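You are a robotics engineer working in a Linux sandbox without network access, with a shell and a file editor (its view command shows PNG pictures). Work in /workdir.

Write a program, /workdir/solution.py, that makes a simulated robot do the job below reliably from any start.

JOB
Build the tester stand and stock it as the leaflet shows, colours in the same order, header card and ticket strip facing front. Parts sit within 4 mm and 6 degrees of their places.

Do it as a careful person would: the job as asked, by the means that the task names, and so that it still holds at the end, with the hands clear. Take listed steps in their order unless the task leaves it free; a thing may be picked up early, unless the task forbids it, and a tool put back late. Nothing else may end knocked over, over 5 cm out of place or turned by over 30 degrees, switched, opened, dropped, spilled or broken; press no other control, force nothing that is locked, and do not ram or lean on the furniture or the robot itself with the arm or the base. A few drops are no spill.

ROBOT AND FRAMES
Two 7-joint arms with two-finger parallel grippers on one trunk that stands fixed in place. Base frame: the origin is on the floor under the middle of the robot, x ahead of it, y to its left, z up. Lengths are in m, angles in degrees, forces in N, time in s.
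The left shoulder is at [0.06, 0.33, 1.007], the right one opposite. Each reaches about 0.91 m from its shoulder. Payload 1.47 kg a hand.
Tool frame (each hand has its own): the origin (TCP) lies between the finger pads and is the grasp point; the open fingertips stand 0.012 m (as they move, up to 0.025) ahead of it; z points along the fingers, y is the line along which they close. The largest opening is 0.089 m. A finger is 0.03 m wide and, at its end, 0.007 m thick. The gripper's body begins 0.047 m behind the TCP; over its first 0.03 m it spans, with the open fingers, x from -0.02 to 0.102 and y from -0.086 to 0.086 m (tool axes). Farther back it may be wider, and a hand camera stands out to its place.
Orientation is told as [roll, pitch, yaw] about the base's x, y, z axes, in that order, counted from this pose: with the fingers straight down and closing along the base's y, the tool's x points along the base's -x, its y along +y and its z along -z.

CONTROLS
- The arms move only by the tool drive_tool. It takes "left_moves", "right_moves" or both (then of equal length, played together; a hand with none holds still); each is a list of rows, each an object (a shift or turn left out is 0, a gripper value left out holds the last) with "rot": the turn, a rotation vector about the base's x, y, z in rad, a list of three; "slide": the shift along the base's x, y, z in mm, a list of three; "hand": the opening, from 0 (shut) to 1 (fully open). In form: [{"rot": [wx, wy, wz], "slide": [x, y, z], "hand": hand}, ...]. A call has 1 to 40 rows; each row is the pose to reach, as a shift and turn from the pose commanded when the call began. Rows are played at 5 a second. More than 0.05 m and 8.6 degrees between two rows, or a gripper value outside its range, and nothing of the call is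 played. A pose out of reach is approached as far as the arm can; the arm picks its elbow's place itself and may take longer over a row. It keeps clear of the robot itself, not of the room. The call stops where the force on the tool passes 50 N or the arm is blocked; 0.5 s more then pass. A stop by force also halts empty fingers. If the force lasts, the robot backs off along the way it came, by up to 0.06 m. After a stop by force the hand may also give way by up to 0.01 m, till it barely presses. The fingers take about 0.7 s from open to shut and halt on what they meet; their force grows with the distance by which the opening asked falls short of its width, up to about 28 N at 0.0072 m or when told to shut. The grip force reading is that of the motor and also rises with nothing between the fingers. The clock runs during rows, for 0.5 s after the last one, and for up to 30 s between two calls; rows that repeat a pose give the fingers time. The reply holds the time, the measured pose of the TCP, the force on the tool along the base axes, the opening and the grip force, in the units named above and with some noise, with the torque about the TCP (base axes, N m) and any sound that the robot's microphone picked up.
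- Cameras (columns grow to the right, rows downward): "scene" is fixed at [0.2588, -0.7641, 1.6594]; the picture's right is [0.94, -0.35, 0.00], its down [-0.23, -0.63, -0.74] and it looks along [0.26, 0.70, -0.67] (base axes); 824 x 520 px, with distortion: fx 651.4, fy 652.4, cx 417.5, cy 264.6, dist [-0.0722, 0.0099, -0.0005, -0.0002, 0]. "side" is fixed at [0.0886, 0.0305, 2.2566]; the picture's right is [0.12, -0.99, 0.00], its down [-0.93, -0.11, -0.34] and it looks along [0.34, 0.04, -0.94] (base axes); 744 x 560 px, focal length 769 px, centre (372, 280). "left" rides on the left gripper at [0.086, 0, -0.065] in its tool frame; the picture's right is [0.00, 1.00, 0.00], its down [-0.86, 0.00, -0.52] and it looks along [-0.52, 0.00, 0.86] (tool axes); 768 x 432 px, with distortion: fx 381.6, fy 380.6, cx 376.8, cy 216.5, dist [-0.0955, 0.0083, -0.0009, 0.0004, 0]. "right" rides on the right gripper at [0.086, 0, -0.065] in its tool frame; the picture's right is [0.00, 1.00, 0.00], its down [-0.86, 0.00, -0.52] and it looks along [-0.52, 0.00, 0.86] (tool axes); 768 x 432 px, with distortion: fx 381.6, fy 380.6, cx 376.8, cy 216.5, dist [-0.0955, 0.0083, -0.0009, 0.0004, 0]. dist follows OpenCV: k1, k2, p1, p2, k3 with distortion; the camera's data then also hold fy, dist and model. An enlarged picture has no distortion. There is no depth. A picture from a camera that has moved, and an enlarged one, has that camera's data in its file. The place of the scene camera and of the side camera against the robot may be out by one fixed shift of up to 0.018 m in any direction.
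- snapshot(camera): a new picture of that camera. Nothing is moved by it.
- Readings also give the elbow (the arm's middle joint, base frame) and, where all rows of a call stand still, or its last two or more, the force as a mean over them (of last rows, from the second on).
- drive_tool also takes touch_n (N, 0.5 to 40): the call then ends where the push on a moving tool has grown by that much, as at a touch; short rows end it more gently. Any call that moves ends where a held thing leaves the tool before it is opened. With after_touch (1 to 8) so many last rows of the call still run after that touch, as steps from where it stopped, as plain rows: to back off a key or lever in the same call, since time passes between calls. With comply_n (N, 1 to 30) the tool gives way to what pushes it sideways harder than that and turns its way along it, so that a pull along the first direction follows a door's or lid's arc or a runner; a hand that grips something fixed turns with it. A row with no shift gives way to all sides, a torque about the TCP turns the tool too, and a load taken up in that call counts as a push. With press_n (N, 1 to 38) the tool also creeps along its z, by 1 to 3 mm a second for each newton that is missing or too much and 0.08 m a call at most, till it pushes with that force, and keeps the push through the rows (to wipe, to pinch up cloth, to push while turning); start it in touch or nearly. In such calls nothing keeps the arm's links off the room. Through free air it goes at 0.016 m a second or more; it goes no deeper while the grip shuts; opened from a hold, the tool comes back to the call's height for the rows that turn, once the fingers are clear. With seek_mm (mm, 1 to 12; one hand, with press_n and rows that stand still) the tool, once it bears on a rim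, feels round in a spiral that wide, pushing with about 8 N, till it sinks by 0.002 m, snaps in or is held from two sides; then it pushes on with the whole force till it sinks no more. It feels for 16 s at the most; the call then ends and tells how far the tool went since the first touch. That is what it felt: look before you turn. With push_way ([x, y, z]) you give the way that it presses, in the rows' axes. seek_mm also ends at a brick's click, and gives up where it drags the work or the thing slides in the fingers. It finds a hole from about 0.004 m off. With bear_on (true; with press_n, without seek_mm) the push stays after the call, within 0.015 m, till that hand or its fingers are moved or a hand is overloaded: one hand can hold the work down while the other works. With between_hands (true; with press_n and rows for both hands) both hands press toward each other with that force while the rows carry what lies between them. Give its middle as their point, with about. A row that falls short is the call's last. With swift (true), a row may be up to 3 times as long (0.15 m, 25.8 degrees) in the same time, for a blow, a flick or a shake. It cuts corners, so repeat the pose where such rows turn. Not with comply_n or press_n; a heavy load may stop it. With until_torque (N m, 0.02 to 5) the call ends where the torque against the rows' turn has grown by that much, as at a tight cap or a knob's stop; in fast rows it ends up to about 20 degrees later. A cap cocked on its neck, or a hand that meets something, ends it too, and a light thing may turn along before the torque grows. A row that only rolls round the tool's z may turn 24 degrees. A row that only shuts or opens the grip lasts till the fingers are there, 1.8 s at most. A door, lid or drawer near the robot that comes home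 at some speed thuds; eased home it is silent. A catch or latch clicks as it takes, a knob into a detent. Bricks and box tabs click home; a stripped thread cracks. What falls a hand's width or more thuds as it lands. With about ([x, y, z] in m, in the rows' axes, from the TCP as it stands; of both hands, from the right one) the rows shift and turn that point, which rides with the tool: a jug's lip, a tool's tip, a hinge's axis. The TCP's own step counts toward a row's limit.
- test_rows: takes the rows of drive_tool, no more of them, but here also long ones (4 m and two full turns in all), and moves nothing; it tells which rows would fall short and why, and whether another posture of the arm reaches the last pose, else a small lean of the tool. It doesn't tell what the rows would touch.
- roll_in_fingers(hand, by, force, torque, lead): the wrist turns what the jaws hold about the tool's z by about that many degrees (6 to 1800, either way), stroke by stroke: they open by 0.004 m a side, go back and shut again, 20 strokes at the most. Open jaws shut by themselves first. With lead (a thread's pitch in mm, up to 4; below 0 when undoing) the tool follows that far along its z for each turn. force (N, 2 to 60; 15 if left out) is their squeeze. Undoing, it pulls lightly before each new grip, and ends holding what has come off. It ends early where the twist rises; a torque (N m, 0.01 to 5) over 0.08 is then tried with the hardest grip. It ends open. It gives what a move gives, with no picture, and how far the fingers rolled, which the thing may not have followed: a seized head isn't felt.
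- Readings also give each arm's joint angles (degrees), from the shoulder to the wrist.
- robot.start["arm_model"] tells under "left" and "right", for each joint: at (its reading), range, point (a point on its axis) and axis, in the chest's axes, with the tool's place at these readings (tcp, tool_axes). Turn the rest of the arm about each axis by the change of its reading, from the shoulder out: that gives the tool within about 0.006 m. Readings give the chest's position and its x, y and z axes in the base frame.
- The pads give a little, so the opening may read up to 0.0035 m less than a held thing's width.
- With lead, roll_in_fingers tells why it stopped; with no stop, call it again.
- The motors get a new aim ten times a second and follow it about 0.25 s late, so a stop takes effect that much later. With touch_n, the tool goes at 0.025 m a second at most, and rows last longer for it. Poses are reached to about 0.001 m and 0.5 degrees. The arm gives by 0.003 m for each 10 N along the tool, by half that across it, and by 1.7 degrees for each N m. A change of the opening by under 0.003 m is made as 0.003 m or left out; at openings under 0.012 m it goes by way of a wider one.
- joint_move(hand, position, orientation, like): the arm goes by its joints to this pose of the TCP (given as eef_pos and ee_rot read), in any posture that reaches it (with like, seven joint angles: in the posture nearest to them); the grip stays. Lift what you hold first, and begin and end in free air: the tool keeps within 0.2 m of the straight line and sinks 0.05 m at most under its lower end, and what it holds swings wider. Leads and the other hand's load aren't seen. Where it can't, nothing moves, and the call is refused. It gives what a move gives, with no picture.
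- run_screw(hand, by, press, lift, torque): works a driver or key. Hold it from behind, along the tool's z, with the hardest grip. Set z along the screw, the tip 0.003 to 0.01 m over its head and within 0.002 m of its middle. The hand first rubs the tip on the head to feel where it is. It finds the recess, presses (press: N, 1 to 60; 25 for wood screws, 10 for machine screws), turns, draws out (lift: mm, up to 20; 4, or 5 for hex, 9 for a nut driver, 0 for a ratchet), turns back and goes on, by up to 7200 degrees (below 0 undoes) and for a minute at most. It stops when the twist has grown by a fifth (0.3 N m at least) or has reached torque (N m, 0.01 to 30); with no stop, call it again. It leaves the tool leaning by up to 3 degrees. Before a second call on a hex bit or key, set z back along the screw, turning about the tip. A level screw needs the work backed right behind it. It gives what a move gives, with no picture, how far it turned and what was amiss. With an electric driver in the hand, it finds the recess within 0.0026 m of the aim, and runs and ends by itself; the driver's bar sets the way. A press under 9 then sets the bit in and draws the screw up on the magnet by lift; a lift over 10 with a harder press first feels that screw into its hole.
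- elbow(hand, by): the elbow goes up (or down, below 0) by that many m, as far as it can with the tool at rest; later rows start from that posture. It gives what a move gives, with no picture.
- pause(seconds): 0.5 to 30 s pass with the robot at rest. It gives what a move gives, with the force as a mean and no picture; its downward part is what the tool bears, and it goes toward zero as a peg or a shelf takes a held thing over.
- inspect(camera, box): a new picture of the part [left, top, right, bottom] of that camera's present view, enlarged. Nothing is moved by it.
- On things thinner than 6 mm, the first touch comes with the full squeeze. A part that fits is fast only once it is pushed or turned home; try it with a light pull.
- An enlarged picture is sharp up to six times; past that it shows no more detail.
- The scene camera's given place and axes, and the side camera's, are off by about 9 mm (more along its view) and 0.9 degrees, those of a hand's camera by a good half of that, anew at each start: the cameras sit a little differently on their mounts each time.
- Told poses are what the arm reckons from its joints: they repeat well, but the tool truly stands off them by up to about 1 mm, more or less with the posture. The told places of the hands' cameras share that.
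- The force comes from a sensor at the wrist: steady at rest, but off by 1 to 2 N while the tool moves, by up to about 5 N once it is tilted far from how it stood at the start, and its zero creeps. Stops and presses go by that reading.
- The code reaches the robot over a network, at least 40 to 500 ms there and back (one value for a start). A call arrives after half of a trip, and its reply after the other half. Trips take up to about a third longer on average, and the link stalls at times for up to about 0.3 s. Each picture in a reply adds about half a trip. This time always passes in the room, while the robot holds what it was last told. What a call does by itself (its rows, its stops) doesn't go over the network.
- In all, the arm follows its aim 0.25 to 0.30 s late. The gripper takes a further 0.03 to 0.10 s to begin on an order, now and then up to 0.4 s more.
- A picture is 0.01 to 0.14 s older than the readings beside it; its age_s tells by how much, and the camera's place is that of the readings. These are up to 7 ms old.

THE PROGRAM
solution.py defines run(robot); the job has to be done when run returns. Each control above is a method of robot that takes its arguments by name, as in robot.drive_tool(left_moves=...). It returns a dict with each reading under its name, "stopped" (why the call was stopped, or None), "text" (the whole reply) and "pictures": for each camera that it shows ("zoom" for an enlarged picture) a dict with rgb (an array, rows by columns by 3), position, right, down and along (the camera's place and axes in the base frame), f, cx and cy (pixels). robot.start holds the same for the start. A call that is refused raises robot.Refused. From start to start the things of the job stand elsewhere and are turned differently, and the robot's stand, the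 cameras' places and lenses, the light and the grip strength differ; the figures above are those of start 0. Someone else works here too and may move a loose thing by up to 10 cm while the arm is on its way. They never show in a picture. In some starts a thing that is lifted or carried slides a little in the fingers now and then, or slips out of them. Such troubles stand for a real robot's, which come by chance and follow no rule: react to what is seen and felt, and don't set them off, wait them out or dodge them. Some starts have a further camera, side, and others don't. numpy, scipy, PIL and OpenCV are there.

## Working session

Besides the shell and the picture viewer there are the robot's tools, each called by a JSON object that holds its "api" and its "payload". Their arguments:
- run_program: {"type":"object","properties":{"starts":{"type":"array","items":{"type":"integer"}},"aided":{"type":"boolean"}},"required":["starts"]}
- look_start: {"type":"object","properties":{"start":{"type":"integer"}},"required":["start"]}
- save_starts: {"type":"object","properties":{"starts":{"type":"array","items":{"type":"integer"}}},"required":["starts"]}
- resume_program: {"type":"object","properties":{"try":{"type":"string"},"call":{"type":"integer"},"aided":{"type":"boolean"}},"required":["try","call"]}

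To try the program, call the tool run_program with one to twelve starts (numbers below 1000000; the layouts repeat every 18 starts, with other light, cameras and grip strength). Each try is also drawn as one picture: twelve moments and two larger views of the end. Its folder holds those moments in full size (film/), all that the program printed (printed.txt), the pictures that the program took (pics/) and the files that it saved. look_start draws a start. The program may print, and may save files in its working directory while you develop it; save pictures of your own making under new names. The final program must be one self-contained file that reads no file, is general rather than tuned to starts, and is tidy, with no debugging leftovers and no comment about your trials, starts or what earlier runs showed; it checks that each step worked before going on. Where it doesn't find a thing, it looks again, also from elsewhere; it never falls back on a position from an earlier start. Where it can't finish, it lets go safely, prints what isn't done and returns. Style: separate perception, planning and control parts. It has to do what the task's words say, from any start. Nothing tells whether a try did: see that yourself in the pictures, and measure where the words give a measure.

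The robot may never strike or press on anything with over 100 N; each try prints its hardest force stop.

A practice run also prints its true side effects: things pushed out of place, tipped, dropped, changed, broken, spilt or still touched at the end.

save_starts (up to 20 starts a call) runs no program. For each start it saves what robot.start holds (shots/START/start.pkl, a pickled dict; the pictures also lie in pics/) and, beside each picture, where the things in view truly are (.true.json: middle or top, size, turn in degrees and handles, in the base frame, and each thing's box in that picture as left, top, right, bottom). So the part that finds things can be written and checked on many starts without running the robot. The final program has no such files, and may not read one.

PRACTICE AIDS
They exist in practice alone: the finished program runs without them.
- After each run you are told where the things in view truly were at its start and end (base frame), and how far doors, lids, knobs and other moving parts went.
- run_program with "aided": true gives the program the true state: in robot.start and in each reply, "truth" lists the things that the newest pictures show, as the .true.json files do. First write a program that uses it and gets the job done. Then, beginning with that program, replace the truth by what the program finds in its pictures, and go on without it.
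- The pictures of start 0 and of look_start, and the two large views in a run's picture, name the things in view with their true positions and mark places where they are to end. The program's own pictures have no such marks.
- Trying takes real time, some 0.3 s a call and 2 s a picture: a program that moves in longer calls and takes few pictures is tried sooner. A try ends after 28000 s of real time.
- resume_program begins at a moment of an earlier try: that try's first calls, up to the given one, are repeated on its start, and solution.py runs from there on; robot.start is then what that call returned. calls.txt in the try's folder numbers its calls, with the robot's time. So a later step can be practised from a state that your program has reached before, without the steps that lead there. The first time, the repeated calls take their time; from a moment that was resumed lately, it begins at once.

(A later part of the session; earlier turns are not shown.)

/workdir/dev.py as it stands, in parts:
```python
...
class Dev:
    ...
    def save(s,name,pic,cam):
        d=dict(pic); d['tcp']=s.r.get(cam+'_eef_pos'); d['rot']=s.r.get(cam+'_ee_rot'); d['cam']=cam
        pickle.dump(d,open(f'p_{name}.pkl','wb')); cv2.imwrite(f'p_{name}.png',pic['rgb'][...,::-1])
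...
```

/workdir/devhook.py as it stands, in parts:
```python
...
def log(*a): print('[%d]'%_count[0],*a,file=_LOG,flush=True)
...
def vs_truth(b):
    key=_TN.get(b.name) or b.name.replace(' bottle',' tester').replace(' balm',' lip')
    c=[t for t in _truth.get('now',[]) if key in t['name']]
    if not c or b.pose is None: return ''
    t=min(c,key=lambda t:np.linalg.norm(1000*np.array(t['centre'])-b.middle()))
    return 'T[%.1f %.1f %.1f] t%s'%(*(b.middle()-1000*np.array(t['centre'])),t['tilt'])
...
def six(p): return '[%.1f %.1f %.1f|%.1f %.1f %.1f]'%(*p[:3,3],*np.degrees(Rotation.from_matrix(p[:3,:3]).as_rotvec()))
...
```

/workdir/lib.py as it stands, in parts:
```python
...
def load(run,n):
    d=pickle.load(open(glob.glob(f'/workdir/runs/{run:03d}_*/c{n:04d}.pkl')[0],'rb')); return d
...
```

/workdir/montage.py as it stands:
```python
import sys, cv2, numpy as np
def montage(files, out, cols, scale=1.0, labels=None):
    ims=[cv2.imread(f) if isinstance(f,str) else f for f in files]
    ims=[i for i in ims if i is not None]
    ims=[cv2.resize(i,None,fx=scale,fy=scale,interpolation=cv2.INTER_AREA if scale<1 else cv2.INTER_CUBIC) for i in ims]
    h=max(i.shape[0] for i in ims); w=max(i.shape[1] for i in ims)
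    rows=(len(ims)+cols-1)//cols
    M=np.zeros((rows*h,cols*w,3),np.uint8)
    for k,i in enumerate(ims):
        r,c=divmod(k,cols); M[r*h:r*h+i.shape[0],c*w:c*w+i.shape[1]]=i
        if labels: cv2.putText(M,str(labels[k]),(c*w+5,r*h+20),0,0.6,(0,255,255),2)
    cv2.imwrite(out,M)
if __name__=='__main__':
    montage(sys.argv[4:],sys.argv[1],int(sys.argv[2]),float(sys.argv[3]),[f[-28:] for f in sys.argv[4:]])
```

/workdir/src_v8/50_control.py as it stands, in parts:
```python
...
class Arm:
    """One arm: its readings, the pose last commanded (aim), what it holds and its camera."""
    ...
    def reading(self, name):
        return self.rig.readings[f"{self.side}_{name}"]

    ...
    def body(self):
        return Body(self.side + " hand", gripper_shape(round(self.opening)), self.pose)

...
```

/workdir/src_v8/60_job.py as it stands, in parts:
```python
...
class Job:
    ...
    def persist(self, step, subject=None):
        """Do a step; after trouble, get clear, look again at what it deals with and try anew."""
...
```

```bash
cd /workdir; cat lib.py | head -60; python3 - <<'E'
from PIL import Image
d='runs/041_start495106/pics/'
ims=[Image.open(d+n) for n in ('037_right.png','042_left.png','047_left.png','050_left.png')]
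W=Image.new('RGB',(1536,864))
for i,im in enumerate(ims): W.paste(im,((i%2)*768,(i//2)*432))
W.save('view/m.png')
E
ls runs/041_start495106/pics | grep png | tr '\n' ' '
```

```text
"""offline: exec the source parts"""
import glob,pickle,sys,os
for _f in sorted(glob.glob('/workdir/src/*.py')):
    exec(compile(open(_f).read(),_f,'exec'))
np.set_printoptions(precision=2,suppress=True,linewidth=160)
def overlay(view,bodies,others=(),s=2,reach=3,gain=1.3,box=None):
    im=(255*(view.rgb[...,::-1]/255)**(1/gain)).astype(np.uint8)
    im=cv2.resize(im,None,fx=s,fy=s,interpolation=cv2.INTER_CUBIC)
    for b in bodies:
        P,n,c=visible_edges(view,b,list(bodies)+list(others))
        if not len(P): continue
        off=find_edges(view,P,n,c,reach); uv=(view.project(P)+.5)*s-.5
        for q,o in zip(uv,off):
            col=(255,0,255) if np.isnan(o) else (0,255,0) if abs(o)<.5 else (0,255,255) if abs(o)<1 else (0,0,255)
            cv2.circle(im,(int(q[0]*16),int(q[1]*16)),14,col,-1,cv2.LINE_AA,4)
    if box: im=im[int(box[1]*s):int(box[3]*s),int(box[0]*s):int(box[2]*s)]
    return im
from montage import montage
def load(run,n):
    d=pickle.load(open(glob.glob(f'/workdir/runs/{run:03d}_*/c{n:04d}.pkl')[0],'rb')); return d
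def toolof(rd,side): return frame(Rotation.from_euler('xyz',rd[side+'_ee_rot'],degrees=True).as_matrix()@FINGERS_DOWN,1000*np.array(rd[side+'_eef_pos']))
def loadview(run,n,side=None,mount=None):
    d=load(run,n); name,pic=next(iter(d['pictures'].items())); rd=d['readings']
    if side is None: side=min(('left','right'),key=lambda s:np.linalg.norm(np.array(rd[s+'_eef_pos'])-pic['position']))
    v=View(pic,(d['mount'][side] if mount is None else mount) if name in('left','right','zoom') else np.eye(4)); v.side=side; v.data=d; v.tool=toolof(rd,side)
    v.blockers=[Body(s+' hand',gripper_shape(1000*rd[s+'_width']),toolof(rd,s)) for s in('left','right')]
    return v
def calls(run): return sorted(int(f[-8:-4]) for f in glob.glob(f'/workdir/runs/{run:03d}_*/c[0-9]*.pkl'))
def bgr(v): return v.rgb[...,::-1].astype(np.uint8).copy()
def rundir(run,start): return f'/workdir/runs/{run:03d}_start{start}'
def views_of(run,start,mount=None):
    out=[]
    for f in sorted(glob.glob(rundir(run,start)+'/c[0-9]*.pkl')):
        out.append(view_from(f,mount))
    return out
def view_from(f,mount=None):
    d=pickle.load(open(f,'rb')); name,pic=next(iter(d['pictures'].items())); rd=d['readings']
    side=min(('left','right'),key=lambda s:np.linalg.norm(np.array(rd[s+'_eef_pos'])-pic['position']))
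    v=View(pic,(d['mount'][side] if mount is None else mount[side])); v.side=side; v.data=d; v.tool=toolof(rd,side); v.n=int(f[-8:-4])
    v.blockers=[Body(s+' hand',gripper_shape(1000*rd[s+'_width']),toolof(rd,s)) for s in('left','right')]
    return v
def true_bodies(start):
    import json
    T={}
    for f in glob.glob(f'/workdir/shots/{start%18}/pics/*.true.json'):
        for t in json.load(open(f))['things']: T[(t['name'],round(t['centre'][1],2))]=t
    out=[]
    for (n,_),t in T.items():
        c=1000*np.array(t['centre']); pose=flat(c[0],c[1],1000*t['foot_top_z'][0],t['yaw'])
        if 'plinth' in n: b=Body('plinth',plinth_shape(),pose)
        elif 'side' in n: b=Body('side%d'%len(out),side_shape(),pose@turn(Z,-90))
        elif 'riser' in n: b=Body('riser',block_shape(180,34,33,'wood',20),pose)
        elif 'small' in n: b=Body('low shelf',shelf_shape(21.7),pose)
        elif 'large' in n: b=Body('high shelf',shelf_shape(28),pose)
        elif 'header' in n: b=Body('header',header_shape(),pose)
        elif 'strip' in n: b=Body('strip',block_shape(120,4,32,'gold',12),pose)
        elif 'bottle' in n: b=Body(n.split()[0]+' bottle',bottle_shape(n.split()[0]),pose)
        else: b=Body(n.split()[0]+' balm',balm_shape(n.split()[0]),pose)
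        out.append(b)
    return out
000_left.png 000_right.png 000_scene.png 000_side.png 004_right.png 008_left.png 010_left.png 013_left.png 017_left.png 019_left.png 023_right.png 026_right.png 030_right.png 032_right.png 037_right.png 042_left.png 047_left.png 050_left.png 053_left.png 062_left.png 065_left.png 067_left.png 070_left.png 073_left.png 081_left.png 083_left.png 085_left.png 088_left.png 091_left.png 098_left.png 101_left.png 103_left.png 105_left.png 109_left.png 116_left.png 118_left.png 121_left.png 123_left.png 126_left.png 133_left.png 136_left.png 138_left.png 140_left.png 143_left.png 150_left.png 153_left.png 155_left.png 157_left.png 160_left.png 167_left.png 169_left.png 172_left.png 174_left.png 177_left.png 
```

View /workdir/view/m.png

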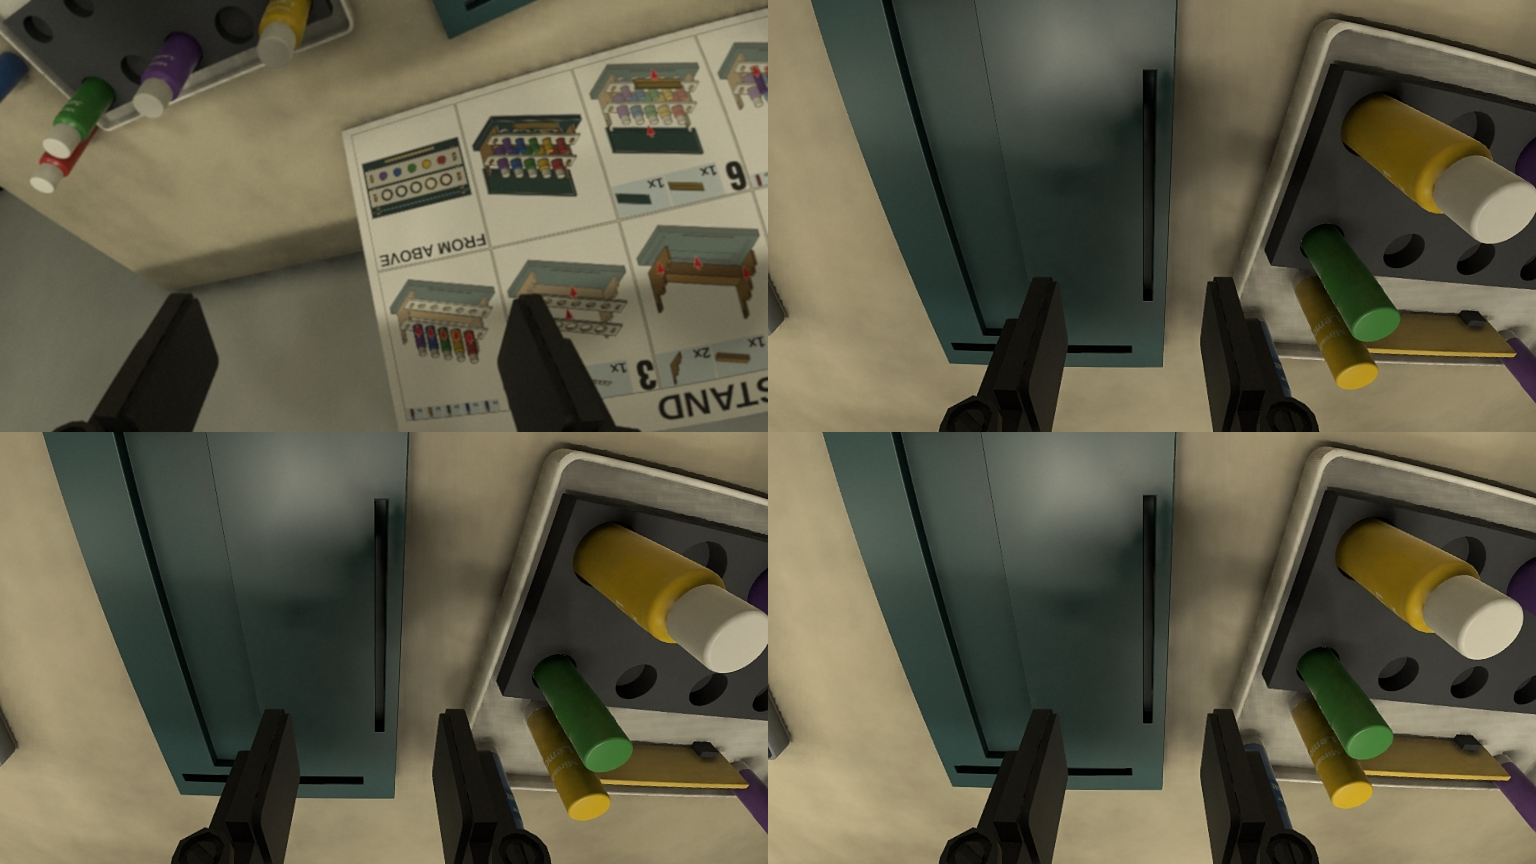

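```bash
cd /workdir; cat devhook.py | cut -c1-260; cat build.sh; ./build.sh dev
```

```text
# appended to development builds only
import pickle as _pk, os as _os, time as _tm, traceback as _tb
_LOG=open('log.txt','w'); _RAW=open('raw.txt','w'); _META=open('meta.pkl','wb')
def log(*a): print('[%d]'%_count[0],*a,file=_LOG,flush=True)
np.set_printoptions(precision=2,suppress=True,linewidth=170)
def keep(name,obj): _pk.dump(obj,open(name+'.pkl','wb'))
_call=Rig.call; _count=[0]; _job=[None]; _truth={}; _npic=[0]
def _state():
    j=_job[0]
    if j is None: return None
    s=j.scene
    return dict(poses={b.name:b.pose for b in [s.plinth]+s.parts},built=[p.name for p in s.built],fixtures={n:b.pose for n,b in s.fixtures.items()},
                held={a.side:a.held and a.held.name for a in j.rig.arms},in_hand={a.side:a.in_hand for a in j.rig.arms},white={a.side:a.white for a in j.rig.arms},
                mount={a.side:a.mount for a in j.rig.arms},aim={a.side:a.aim for a in j.rig.arms})
def _logged(self,control,**kw):
    before=_state()
    r=_call(self,control,**kw); _count[0]+=1
    if control not in('snapshot','inspect'):
        print('#',_count[0],control,{k:(len(v),v[-1]) if k.endswith('moves') else v for k,v in kw.items()},file=_RAW); print(r['text'].split('truth')[0][:1500],file=_RAW,flush=True)
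        extra=[l for l in r['text'].split('truth')[0].split('\n') if l and not l.startswith(('t:','left_','right_','chest','left joints','right joints','stopped in row')) or l.startswith('stopped in row') and 'as much as was asked' not in l]
        extra=[l for l in extra if not l.startswith('stops so far')]
        if extra: log('   >>',' | '.join(extra)[:260])
    T=r.get('truth') or []
    if isinstance(T,dict): T=T.get('things',[])
    rec=dict(n=_count[0],control=control,state=before,readings={k:v for k,v in self.readings.items() if k not in('pictures','text','arm_model','truth')},truth=T)
    if r.get('pictures'):
        _truth['now']=T; rec['k']=_npic[0]; _npic[0]+=1; rec['side']=kw['camera']
        rec['picture']={k:v for k,v in next(iter(r['pictures'].values())).items() if k!='rgb'}
    _pk.dump(rec,_META); _META.flush()
    return r
Rig.call=_logged
_init=Job.__init__
def _init2(self,robot): _init(self,robot); _job[0]=self
Job.__init__=_init2
_TN={'plinth':'plinth','riser':'riser','left side':'stand side','right side':'stand side','low shelf':'small-hole','high shelf':'large-hole','ticket strip':'strip','header card':'header'}
def vs_truth(b):
    key=_TN.get(b.name) or b.name.replace(' bottle',' tester').replace(' balm',' lip')
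    c=[t for t in _truth.get('now',[]) if key in t['name']]
    if not c or b.pose is None: return ''
    t=min(c,key=lambda t:np.linalg.norm(1000*np.array(t['centre'])-b.middle()))
    return 'T[%.1f %.1f %.1f] t%s'%(*(b.middle()-1000*np.array(t['centre'])),t['tilt'])
def wrap_method(cls,name,before=None,after=None):
    f=getattr(cls,name)
    def g(self,*a,**k):
        if before: before(self,*a,**k)
        r=f(self,*a,**k)
        if after: after(self,r,*a,**k)
        return r
    setattr(cls,name,g)
def six(p): return '[%.1f %.1f %.1f|%.1f %.1f %.1f]'%(*p[:3,3],*np.degrees(Rotation.from_matrix(p[:3,:3]).as_rotvec()))
_last={}
def _gauged(L,r,arm,part,*a,**k):
    s=L.scene; ih=''; share=_last['sh'][part.name]
    if arm.held: ih='dh '+six(inverse(_last['ih'])@arm.in_hand)
    log('  gauge'+'*'*bool(k.get('thorough')),part.name,'off',six(inverse(s.place_of(part))@part.pose),'share %.2f/%.2f'%(share,_last['sh']['plinth']),ih,'ds %.1f'%distance(_last['pl'],s.plinth.pose),vs_truth(part),'w%.1f'%arm.opening)
def _pre(L,arm,*a,**k): _last['ih']=arm.in_hand; _last['pl']=L.scene.plinth.pose
wrap_method(Lookout,'gauge',_pre,_gauged)
wrap_method(Job,'pick',lambda j,p,*a,**k:log('PICK',p.name,None if p.pose is None else p.pose[:3,3].round(1),'t',j.rig.readings['t']))
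wrap_method(Job,'seat',lambda j,a,p,*r,**k:log('SEAT',p.name,a.side,'w%.1f'%a.opening,'hand',six(a.in_hand)))
wrap_method(Job,'recover',lambda j,s,n:log('RECOVER',s and s.name,n))
wrap_method(Job,'set_down',lambda j,a:log('SETDOWN',a.held.name))
wrap_method(Lookout,'revise',lambda L,p:log('  revise',np.round(p)))
wrap_method(Lookout,'search_table',lambda L:log('  search_table',[p.name for p in L.scene.lost()]))
wrap_method(Lookout,'note_mounts',None,lambda j,r,*a,**k:log('calibrated',[six(a.mount) for a in j.rig.arms],'table %.2f'%j.scene.table))
wrap_method(Lookout,'survey',None,lambda j,r:log('survey',[(p.name,None) for p in j.scene.parts if p.pose is None]))
wrap_method(Arm,'feel_to',None,lambda a,r,g,*x,**k:r and log('  touch',a.side,'short by',(a.pose[:3,3]-g[:3,3]).round(2),a.reading('wrist_force')))
wrap_method(Job,'line_up',None,lambda j,r,a,p,n:log('  lined',six(inverse(j.scene.place_of(p))@p.pose)))
wrap_method(Search,'polish',None,lambda s,r,*a,**k:_last.__setitem__('merit',r[1]))
wrap_method(Search,'find',None,lambda s,r,p,st,lv,*a,**k:_last.setdefault('finds',[]).append('%.2f'%r[1]))
def wrap_function(name,after,before=None):
    f=globals()[name]
    def g(*a,**k):
        b=before(*a,**k) if before else None
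        r=f(*a,**k); after(r,b,*a,**k); return r
    globals()[name]=g
wrap_function('confirm',lambda r,old,s,p,v,*a,**k:(len(v)==1 or not r) and log('  confirm',p.name,r,'m%.2f'%_last['merit'],six(inverse(old)@p.pose),vs_truth(p)),lambda s,p,*a,**k:p.pose)
wrap_function('seek',lambda r,b,s,p,se,ar,fallen:(fallen or p.pose is None) and log('  seek',p.name,_last['finds'],None if p.pose is None else '%s tilt %.0f yaw %.0f'%(p.middle().round(),tilt_of(p.pose),yaw_of(p.pose)),vs_truth(p)),lambda *a:_last.__setitem__(
wrap_function('seek_stand',lambda r,old,s,v:log('  stand',r,six(inverse(old)@s.plinth.pose),vs_truth(s.plinth)),lambda s,v:s.plinth.pose)
wrap_function('refit_stand',lambda r,b,*a,**k:_last.__setitem__('sh',r))
wrap_function('settled',lambda r,b,s,p,v,l:log('  settled',p.name,r,'m%.2f'%_last['merit'],'off',six(inverse(s.plinth.pose@p.seat)@p.pose),'home',s.is_home(p),vs_truth(p)))
wrap_method(Job,'right_up',lambda j,p:log('RIGHT_UP'))
wrap_function('lean_in_slot',lambda r,b,s,p,v:log('  LEAN',None if r is None else '%.1f'%r,'@%.0f'%np.degrees(np.arctan2(*(carry(inverse(s.place_of(p)@shift(z=12)),v.eye)[1:]*(-1,1)))),vs_truth(p)))
wrap_method(Job,'hand_over',lambda j,a:log('HAND_OVER',a.side,a.held.name,'w%.1f'%a.opening),lambda j,r,a:log('  handed','w%.1f'%r.opening,r.reading('wrist_force')))
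wrap_method(Lookout,'gauge_in_air',_pre,lambda L,r,a,p:log('  in air dh',six(inverse(_last['ih'])@a.in_hand),vs_truth(p),'lean %.0f'%tilt_of(p.pose),a.reading('joint angles'),L.rig.other(a).reading('joint angles')))
wrap_method(Job,'clasp',None,lambda j,r,a,p,g:lean_of(g.hold)>50 and log('  clasp','w%.1f'%a.opening,a.reading('wrist_force'),vs_truth(p)))
wrap_method(Job,'bring_plinth',None,lambda j,r:log('brought',_last.get('sh'),vs_truth(j.scene.plinth)))
wrap_method(Lookout,'faults',lambda j:log('FAULTS?'),lambda j,r:log('faults',[p.name for p in r]))
wrap_function('ink_on',lambda r,b,p,*a:log('  ink',p.name,r))
_Tinit=Trouble.__init__
def _T2(self,*a): _Tinit(self,*a); log('!! TROUBLE',*a)
Trouble.__init__=_T2
_run=run
def run(robot):
    try: _run(robot); log('END t',_job[0].rig.readings['t'],'cpu %.0f'%_tm.process_time(),'MB',__import__('resource').getrusage(0).ru_maxrss//1024)
    except Exception: log('CRASH',_tb.format_exc())
wrap_function('choose_grasp',lambda g,b,s,p,a:g and g.grip.cost>=10 and log('  GRASP',p.name,'w%.0f cost %.0f open %.0f lean %.0f'%(g.grip.width,g.grip.cost,g.opening,lean_of(g.pose@g.approach)),carry(g.approach,fingertip_reach(g.grip.width)*Z).round()))
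#!/bin/bash
# build.sh            -> final solution.py ; build.sh exp.py -> development build with that file appended
cd /workdir
if [ -z "$1" ]; then cat src/*.py > solution.py; elif [ "$1" = dev ]; then cat src/*.py devhook.py > solution.py; else cat src/*.py devhook.py "$@" > solution.py; fi
python3 -c "import ast;ast.parse(open('solution.py').read())" && wc -l solution.py
2670 solution.py
```

```bash
cd /workdir; cat > exp6.py <<'E'
# experiment: only up to the plinth's arrival
_take=Arm.take
def _take2(self,body,hold,width):
    try: _take(self,body,hold,width)
    finally: log('  TAKE',body.name,self.side,'want %.1f got %.1f'%(width,self.opening),'aside',(self.pose-self.aim)[:3,3].round(1),self.reading('wrist_force'),'hold',six(hold),vs_truth(body))
Arm.take=_take2
def _build(self):
    self.persist(self.lookout.survey); self.persist(self.feel_level, self.scene.plinth); self.persist(self.bring_plinth, self.scene.plinth)
Job.build=_build
ATTEMPTS=3
E
./build.sh exp6.py; grep -l "" runs/0*_start16/log.txt runs/0*_start34/log.txt runs/0*_start52/log.txt runs/0*_start70/log.txt runs/0*_start88/log.txt 2>/dev/null | head -20; grep -h "drive_tool" -A12 runs/0[23]*_start*/raw.txt | grep -c "width: 0.07[2-5]"
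```

```text
2680 solution.py
runs/013_start34/log.txt
runs/023_start52/log.txt
runs/026_start70/log.txt
runs/028_start88/log.txt
0
```

{"api": "run_program", "payload": {"starts": [495106], "aided": true}}

```text
start 495106: the program ran to its end; ended at 136 s after 48 calls; force stops 0; side effects: none; picture: runs/042_start495106/film.png
truly, at the start (base frame, m): stand plinth middle [0.635, 0.071, 0.749], turned 8.0 degrees; stand side middle [0.736, 0.45, 0.8], turned -91.0 degrees; stand side middle [0.733, 0.318, 0.8], turned -91.0 degrees; riser block middle [0.413, 0.465, 0.756], turned 83.0 degrees; small-hole shelf middle [0.609, 0.386, 0.763], turned -91.0 degrees; large-hole shelf middle [0.681, 0.385, 0.763], turned -91.0 degrees; header card middle [0.772, 0.383, 0.784], turned -91.0 degrees; ticket strip middle [0.576, -0.175, 0.76], turned -90.0 degrees; red tester bottle middle [0.722, -0.333, 0.783], turned -71.0 degrees; red lip balm middle [0.584, -0.333, 0.774], turned 140.0 degrees; yellow tester bottle middle [0.696, -0.079, 0.789], turned -90.0 degrees; yellow lip balm middle [0.599, -0.089, 0.778], turned 163.0 degrees; green tester bottle middle [0.696, -0.271, 0.789], turned -90.0 degrees; green lip balm middle [0.634, -0.079, 0.78], turned -90.0 degrees; blue tester bottle middle [0.647, -0.339, 0.783], turned -66.0 degrees; blue lip balm middle [0.561, -0.065, 0.778], turned 16.0 degrees
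truly, at the end (base frame, m): stand plinth middle [0.4, 0.087, 0.749], turned -90.0 degrees; stand side middle [0.736, 0.45, 0.8], turned -91.0 degrees; stand side middle [0.733, 0.318, 0.8], turned -91.0 degrees; riser block middle [0.413, 0.465, 0.756], turned 83.0 degrees; small-hole shelf middle [0.609, 0.386, 0.763], turned -91.0 degrees; large-hole shelf middle [0.681, 0.385, 0.763], turned -91.0 degrees; header card middle [0.772, 0.383, 0.784], turned -91.0 degrees; ticket strip middle [0.576, -0.175, 0.76], turned -90.0 degrees; red tester bottle middle [0.722, -0.333, 0.783], turned -71.0 degrees; red lip balm middle [0.584, -0.333, 0.774], turned 140.0 degrees; yellow tester bottle middle [0.696, -0.079, 0.789], turned -90.0 degrees; yellow lip balm middle [0.599, -0.089, 0.778], turned 163.0 degrees; green tester bottle middle [0.696, -0.271, 0.789], turned -90.0 degrees; green lip balm middle [0.634, -0.079, 0.78], turned -90.0 degrees; blue tester bottle middle [0.647, -0.339, 0.783], turned -66.0 degrees; blue lip balm middle [0.561, -0.065, 0.778], turned 16.0 degrees
Not done: riser, right side, left side, low shelf, high shelf, purple bottle, blue bottle, green bottle, yellow bottle, red bottle, purple balm, blue balm, green balm, yellow balm, red balm, ticket strip, header card.
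```

```bash
cd /workdir; cat runs/042_start495106/log.txt | cut -c1-250 | tail -14; grep -h "width: 0.07" runs/0[123]*_start*/raw.txt | wc -l; python3 - <<'E'
import json,numpy as np
for n in ('042_left','047_left','050_left','053_left','062_left','070_left','073_left'):
    j=json.load(open(f'runs/041_start495106/pics/{n}.json')); print(n,np.round(j['position'],4),np.round(j['along'],3),np.round(j['right'],3))
E
for f in runs/0[23]*_start*/raw.txt; do python3 - "$f" <<'E'
import sys,re
t=open(sys.argv[1]).read().split('# ')
for b in t[:60]:
    if "'hand': 0.0" in b.split('\n')[0]:
        side='left' if 'left_moves' in b.split('\n')[0] else 'right'
        w=float(re.search(side+r'_width: (\S+)',b).group(1))
        print(round(w*1000,1)); break
E
done | sort -n | uniq -c | tr '\n' ';'
```

```text
[26] calibrated ['[2.3 -1.7 -1.8|-0.4 0.4 0.0]', '[4.6 1.8 -2.9|0.5 0.3 0.0]'] table 740.12
[29] survey []
[31]   confirm plinth True m0.95 [-0.5 -0.3 0.0|0.0 0.0 -0.1] T[-0.2 0.3 0.1] t0
[33]   touch left short by [ 0.08  0.14 18.13] [0.0, 0.3, 0.4]
[35]   confirm plinth True m0.93 [-0.2 -0.1 0.0|0.0 0.0 0.0] T[-0.3 0.1 0.1] t0
[35] calibrated ['[2.3 -1.5 -2.0|-0.4 0.4 0.0]', '[4.6 2.1 -3.1|0.5 0.3 0.0]'] table 740.37
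[35] calibrated ['[2.7 -1.5 -2.3|-0.4 0.4 0.1]', '[4.9 0.8 -3.0|0.3 0.2 0.0]'] table 740.37
[37]   confirm plinth True m0.92 [-0.0 -0.3 0.0|0.0 0.0 -0.1] T[-0.3 -0.2 0.4] t0
[40]   confirm plinth True m0.54 [-0.9 -0.2 0.0|0.0 0.0 0.4] T[-1.2 -0.5 0.4] t0
[41]   TAKE plinth left want 30.4 got 30.3 aside [-0.2  0.1  0.7] [-1.9, 1.6, 0.2] hold [0.0 54.9 37.4|180.0 -0.0 0.0] T[-1.2 -0.5 0.4] t0
[46] brought {'plinth': np.float64(0.893687707641196)} T[0.4 0.5 0.4] t0
[48] END t 136.0 cpu 27 MB 252
42
042_left [0.7281 0.028  0.9123] [-0.513 -0.066 -0.856] [ 0.135 -0.991 -0.004]
047_left [0.7269 0.028  0.9124] [-0.512 -0.066 -0.856] [ 0.136 -0.991 -0.004]
050_left [0.7266 0.028  0.9184] [-0.512 -0.066 -0.856] [ 0.135 -0.991 -0.004]
053_left [0.7287 0.0288 0.8484] [-0.51  -0.072 -0.857] [ 0.144 -0.99  -0.002]
062_left [0.5149 0.     1.0746] [ 0.444  0.265 -0.856] [-0.503  0.864  0.006]
070_left [0.7134 0.137  0.9181] [-0.516 -0.077 -0.853] [ 0.146 -0.989  0.   ]
073_left [0.7147 0.137  0.8482] [-0.514 -0.066 -0.855] [ 0.139 -0.99  -0.007]
      1 19.2;      7 19.6;      5 30.2;     21 30.3;     75 30.4;     20 30.5;
```

```bash
cd /workdir; cat src/58_looking*
```

```text
# ======================================================================================
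# Looking about
# ======================================================================================

class Lookout:
    """Takes the cameras to where they are needed and keeps the scene up to date."""

    def __init__(self, rig, scene, mover):
        self.rig, self.scene, self.mover = rig, scene, mover
        self.survey_views, self.surveyed = {}, None

    def free_arm(self, place):
        return min((arm for arm in self.rig.arms if arm.held is None), key=lambda arm: -arm.sign * place[1])

    def survey(self):
        """Find the plinth and all parts, calibrate the cameras on them and read the leaflet."""
        scene, arms = self.scene, self.rig.arms
        scene.plinth.pose, scene.parts = None, []
        views = self.survey_views = {arm: [] for arm in arms}
        for arm in sorted(arms, key=lambda arm: -abs(arm.pose[1, 3])):
            arm.move(overview(380 * arm.sign), opening=FULL_OPENING)
            views[arm].append(arm.look())
        for arm in arms:
            arm.move(overview(130 * arm.sign))
            views[arm].append(arm.look())
            arm.white = white_of(np.concatenate([view.rgb for view in views[arm]]))
            for view in views[arm]:
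                view.white = arm.white
            if scene.plinth.pose is None:
                self.find_plinth(arm, views[arm])
            for yaw in (-90 * arm.sign, 90 * arm.sign, 15 * arm.sign):
                arm.move(vantage(arm.shoulder, scene.plinth.middle(), yaw, 20, 330))
                views[arm].append(arm.look())
            arm.move(overview(380 * arm.sign))
        self.calibrate(level_known=False)
        self.surveyed = scene.plinth.pose
        scene.parts = parts_in_order(self.read_leaflet())
        seek_lost(scene, sum(views.values(), []))
        if scene.lost():
            self.search_table()
        self.place_trays()

    def place_trays(self):
        if any(self.scene.named(name).pose is None for name in [*IN_PARTS_TRAY, "ticket strip"]):
            raise Trouble("the trays' parts were not all found")
        self.scene.note_trays()

    def find_plinth(self, arm, views):
        for pose in (overview(0), overview(130 * arm.sign, 420), overview(-130 * arm.sign), None):
            found, merit = Search(views).find(self.scene.plinth, UPRIGHT, TABLE_LEVELS, TABLE_AREA)
            if merit > FOUND:
                self.scene.plinth.pose = flat(*found[:3, 3], yaw_of(found))
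                return
            if pose is not None:
                arm.move(pose)
                views.append(arm.look())
        raise Trouble("the plinth was not found")

    def calibrate(self, level_known):
        if not calibrate(self.scene, list(self.survey_views.values()), level_known):
            raise Trouble("the cameras do not agree on the plinth")
        self.note_mounts()

    def note_mounts(self):
        for arm, views in self.survey_views.items():
            arm.mount = inverse(views[0].told) @ views[0].pose

    def calibrate_at(self, level):
        """Calibrate again now that the table's height is known. The plinth may have been moved since the survey."""
        scene, views, now = self.scene, sum(self.survey_views.values(), []), self.scene.plinth.pose
        try:
            scene.plinth.pose = flat(*self.surveyed[:2, 3], level, yaw_of(self.surveyed))
            self.calibrate(level_known=True)
            self.place_trays()
            for part in filter(stands_up, scene.loose()):
                part.pose, _ = stood_on_rest(scene, part, part.pose, Search(views, scene.obstacles(part)))
            fit_mounts(scene, list(self.survey_views.values()), 0, scene.loose(), (3, 2, 1.5))
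            self.note_mounts()
            self.place_trays()
        finally:
            scene.plinth.pose = flat(*now[:2, 3], level, yaw_of(now))
        self.survey_views = {}

    def read_leaflet(self):
        arm, plinth = self.rig.right, self.scene.plinth.middle()
        for aside, lean in itertools.product((-150, -250, -50, 50), (45, 55)):
            target = (TABLE_AREA[1, 0] - 30, plinth[1] + aside, self.scene.table + LEAFLET_DOT_HEIGHT)
            arm.move(vantage(arm.shoulder, np.array(target), -20, lean, 350))
            colours = self.scene.note_leaflet(arm.look())
            if colours:
                self.mover.park(arm)
                return colours
        raise Trouble("the leaflet could not be read")

    def look_round(self, place, away=330):
        """Views of a place from three sides."""
        arm, views = self.free_arm(place), []
        self.mover.make_room(arm, place - (0, 100 * arm.sign, 0))
        poses = vantages(self.scene, arm, np.asarray(place, float), 25, away)
        for share in (0.1, 0.5, 0.9) if poses else ():
            self.mover.travel(arm, poses[int(share * len(poses))], FULL_OPENING)
            views.append(arm.look())
        return views

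    def search_table(self):
        """Look over the whole table for what is lost, and then closely at what turns up."""
        views, lost = [], self.scene.lost()
        for side, places in ((1, (420, 250, 80)), (-1, (-420, -250, -80))):
            arm = self.free_arm((0, side))
            self.mover.make_room(arm, (0, places[-1] if arm.sign == side else places[0]))
            for x, y in [(600, y) for y in places] + [(410, y) for y in places[::-1]]:
                if strain(arm.shoulder, overview(y, x)) < np.inf:
                    self.mover.travel(arm, overview(y, x), FULL_OPENING)
                    views.append(arm.look())
        seek_lost(self.scene, views, fallen=True)
        for part in lost:
            if part.pose is not None:
                self.revise(part.middle())

    def revise(self, place):
        """Look round a place, and find anew whatever is not where it was thought to be."""
        scene, views = self.scene, self.look_round(place)
        if not views:
            return
        if np.linalg.norm(scene.plinth.middle() - place) < 200:
            seek_stand(scene, views)
        for tray in scene.fixtures.values():
            if tray.shape.colour and np.linalg.norm(tray.middle() - place) < 260:
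                refit_tray(scene, tray, views)
        held = [arm.held for arm in self.rig.arms]
        for part in scene.loose():
            near = part not in held and np.abs(part.middle() - place).max() < 190
            if near and Search(views, scene.obstacles(part)).coverage(part) > 0.8 and not confirm(scene, part, views, SURE):
                part.pose = None
        seek_lost(scene, views, np.clip(place[:2] + [[-230], [230]], *TABLE_AREA), fallen=True)

    def find_again(self, body):
        """Look for a thing near where it was last, then closely where it turns up, else everywhere."""
        place = None if body.pose is None else body.middle()
        if place is not None:
            if body not in self.scene.stand():
                body.pose = None
            place[2] = self.scene.table + 30
            self.revise(place)
            if body.pose is not None and np.linalg.norm((body.middle() - place)[:2]) > 70:
                self.revise(body.middle())
        if self.scene.lost():
            self.search_table()

    def read_print(self, part):
        """Turn a plate's pose so that the printed face is its front, with the print the right way up.
        One that lies on its print is taken to have fallen the shortest way."""
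        scene, middle = self.scene, part.middle()
        arm, others = self.free_arm(middle), scene.obstacles(part)
        self.mover.make_room(arm, middle)
        points = carry(part.pose, part.shape.skin[part.shape.colour][:, 0])

        def merit(pose):
            eye = carry(pose, CAMERA_PLACE)
            return abs(unit(eye - middle) @ part.pose[:3, 1]) * unhidden(eye, points, others).mean()

        for pose in sorted(vantages(scene, arm, middle, 45, 290), key=merit, reverse=True)[:3]:
            self.mover.travel(arm, pose, FULL_OPENING)
            view = arm.aim_at(part.corners(), 25)
            if not confirm(scene, part, [view]):
                raise Trouble(f"the {part.name} is not where it was")
            front, ink, height = ink_on(part, view, others)
            if not PLAIN < ink < PRINTED:
                _, about_z, _, about_y = half_turns(part.shape, True)
                part.pose = part.pose if front == (ink >= PRINTED) else part.pose @ about_z
                if ink >= PRINTED and height < 0.46:
                    part.pose = part.pose @ about_y
                elif ink <= PLAIN and part.stood is not None and not stands_up(part):
                    part.pose = min(part.pose, part.pose @ about_y, key=lambda pose: angle_between(part.stood, pose))
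                return
        raise Trouble(f"the print on the {part.name} could not be made out")

    def views_on(self, arm, part):
        """What the cameras of both hands see of a part and its place."""
        points = np.vstack([part.corners(), carry(self.scene.place_of(part), part.shape.corners)])
        return [arm.look(), self.rig.other(arm).aim_at(points, 45)]

    def gauge(self, arm, part, thorough=False):
        """Measure the part in the hand against the stand."""
        scene, views, pads = self.scene, self.views_on(arm, part), arm.pose @ shift(z=PAD_MIDDLE)
        part.pose = arm.pose @ squared_up(arm.in_hand, arm.hold, PAD_MIDDLE)
        if thorough:
            seek_in_hand(scene, part, views, pads)
        shares = refit_stand(scene, views, (8, 5, 3, 1.5, 1) if thorough else (3, 1.5, 1), part, pads)
        arm.note_hold(part)
        on_stand = np.mean([shares[body.name] for body in scene.framework()])
        if not thorough and min(shares[part.name], on_stand) < 0.45:
            self.gauge(arm, part, thorough=True)
        elif on_stand < 0.3:
            raise Trouble("the stand is not where it was")

    def gauge_in_air(self, giver, part):
        """Measure a part that one hand holds out to the other."""
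        views = [giver.look(), self.rig.other(giver).look()]
        seek_in_hand(self.scene, part, views, giver.pose @ shift(z=PAD_MIDDLE))
        giver.note_hold(part)

    def check_seat(self, arm, part):
        """Measure a part that was let go on the stand."""
        scene, views = self.scene, self.views_on(arm, part)
        refit_stand(scene, views, (4, 2, 1))
        if not settled(scene, part, views, STILL_THERE if part.shape.barrels else SEATED):
            raise Trouble(f"the {part.name} is not seen in its place")

    def look_over(self):
        """Measure the stand's framework from three sides; returns the views."""
        views = self.look_round(carry(self.scene.plinth.pose, (0, -10, 60)))
        if not views or not seek_stand(self.scene, views):
            raise Trouble("the stand could not be looked over")
        return views

    def faults(self):
        """Look over the stand; returns the parts in its framework that are not seen in their places."""
        scene, views = self.scene, self.look_over()
        shown = [part for part in scene.built
                 if part not in scene.framework() and Search(views, scene.obstacles(part)).coverage(part) > 0.3]
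        return [part for part in shown if not (settled(scene, part, views, FOUND) and scene.is_home(part))]
```

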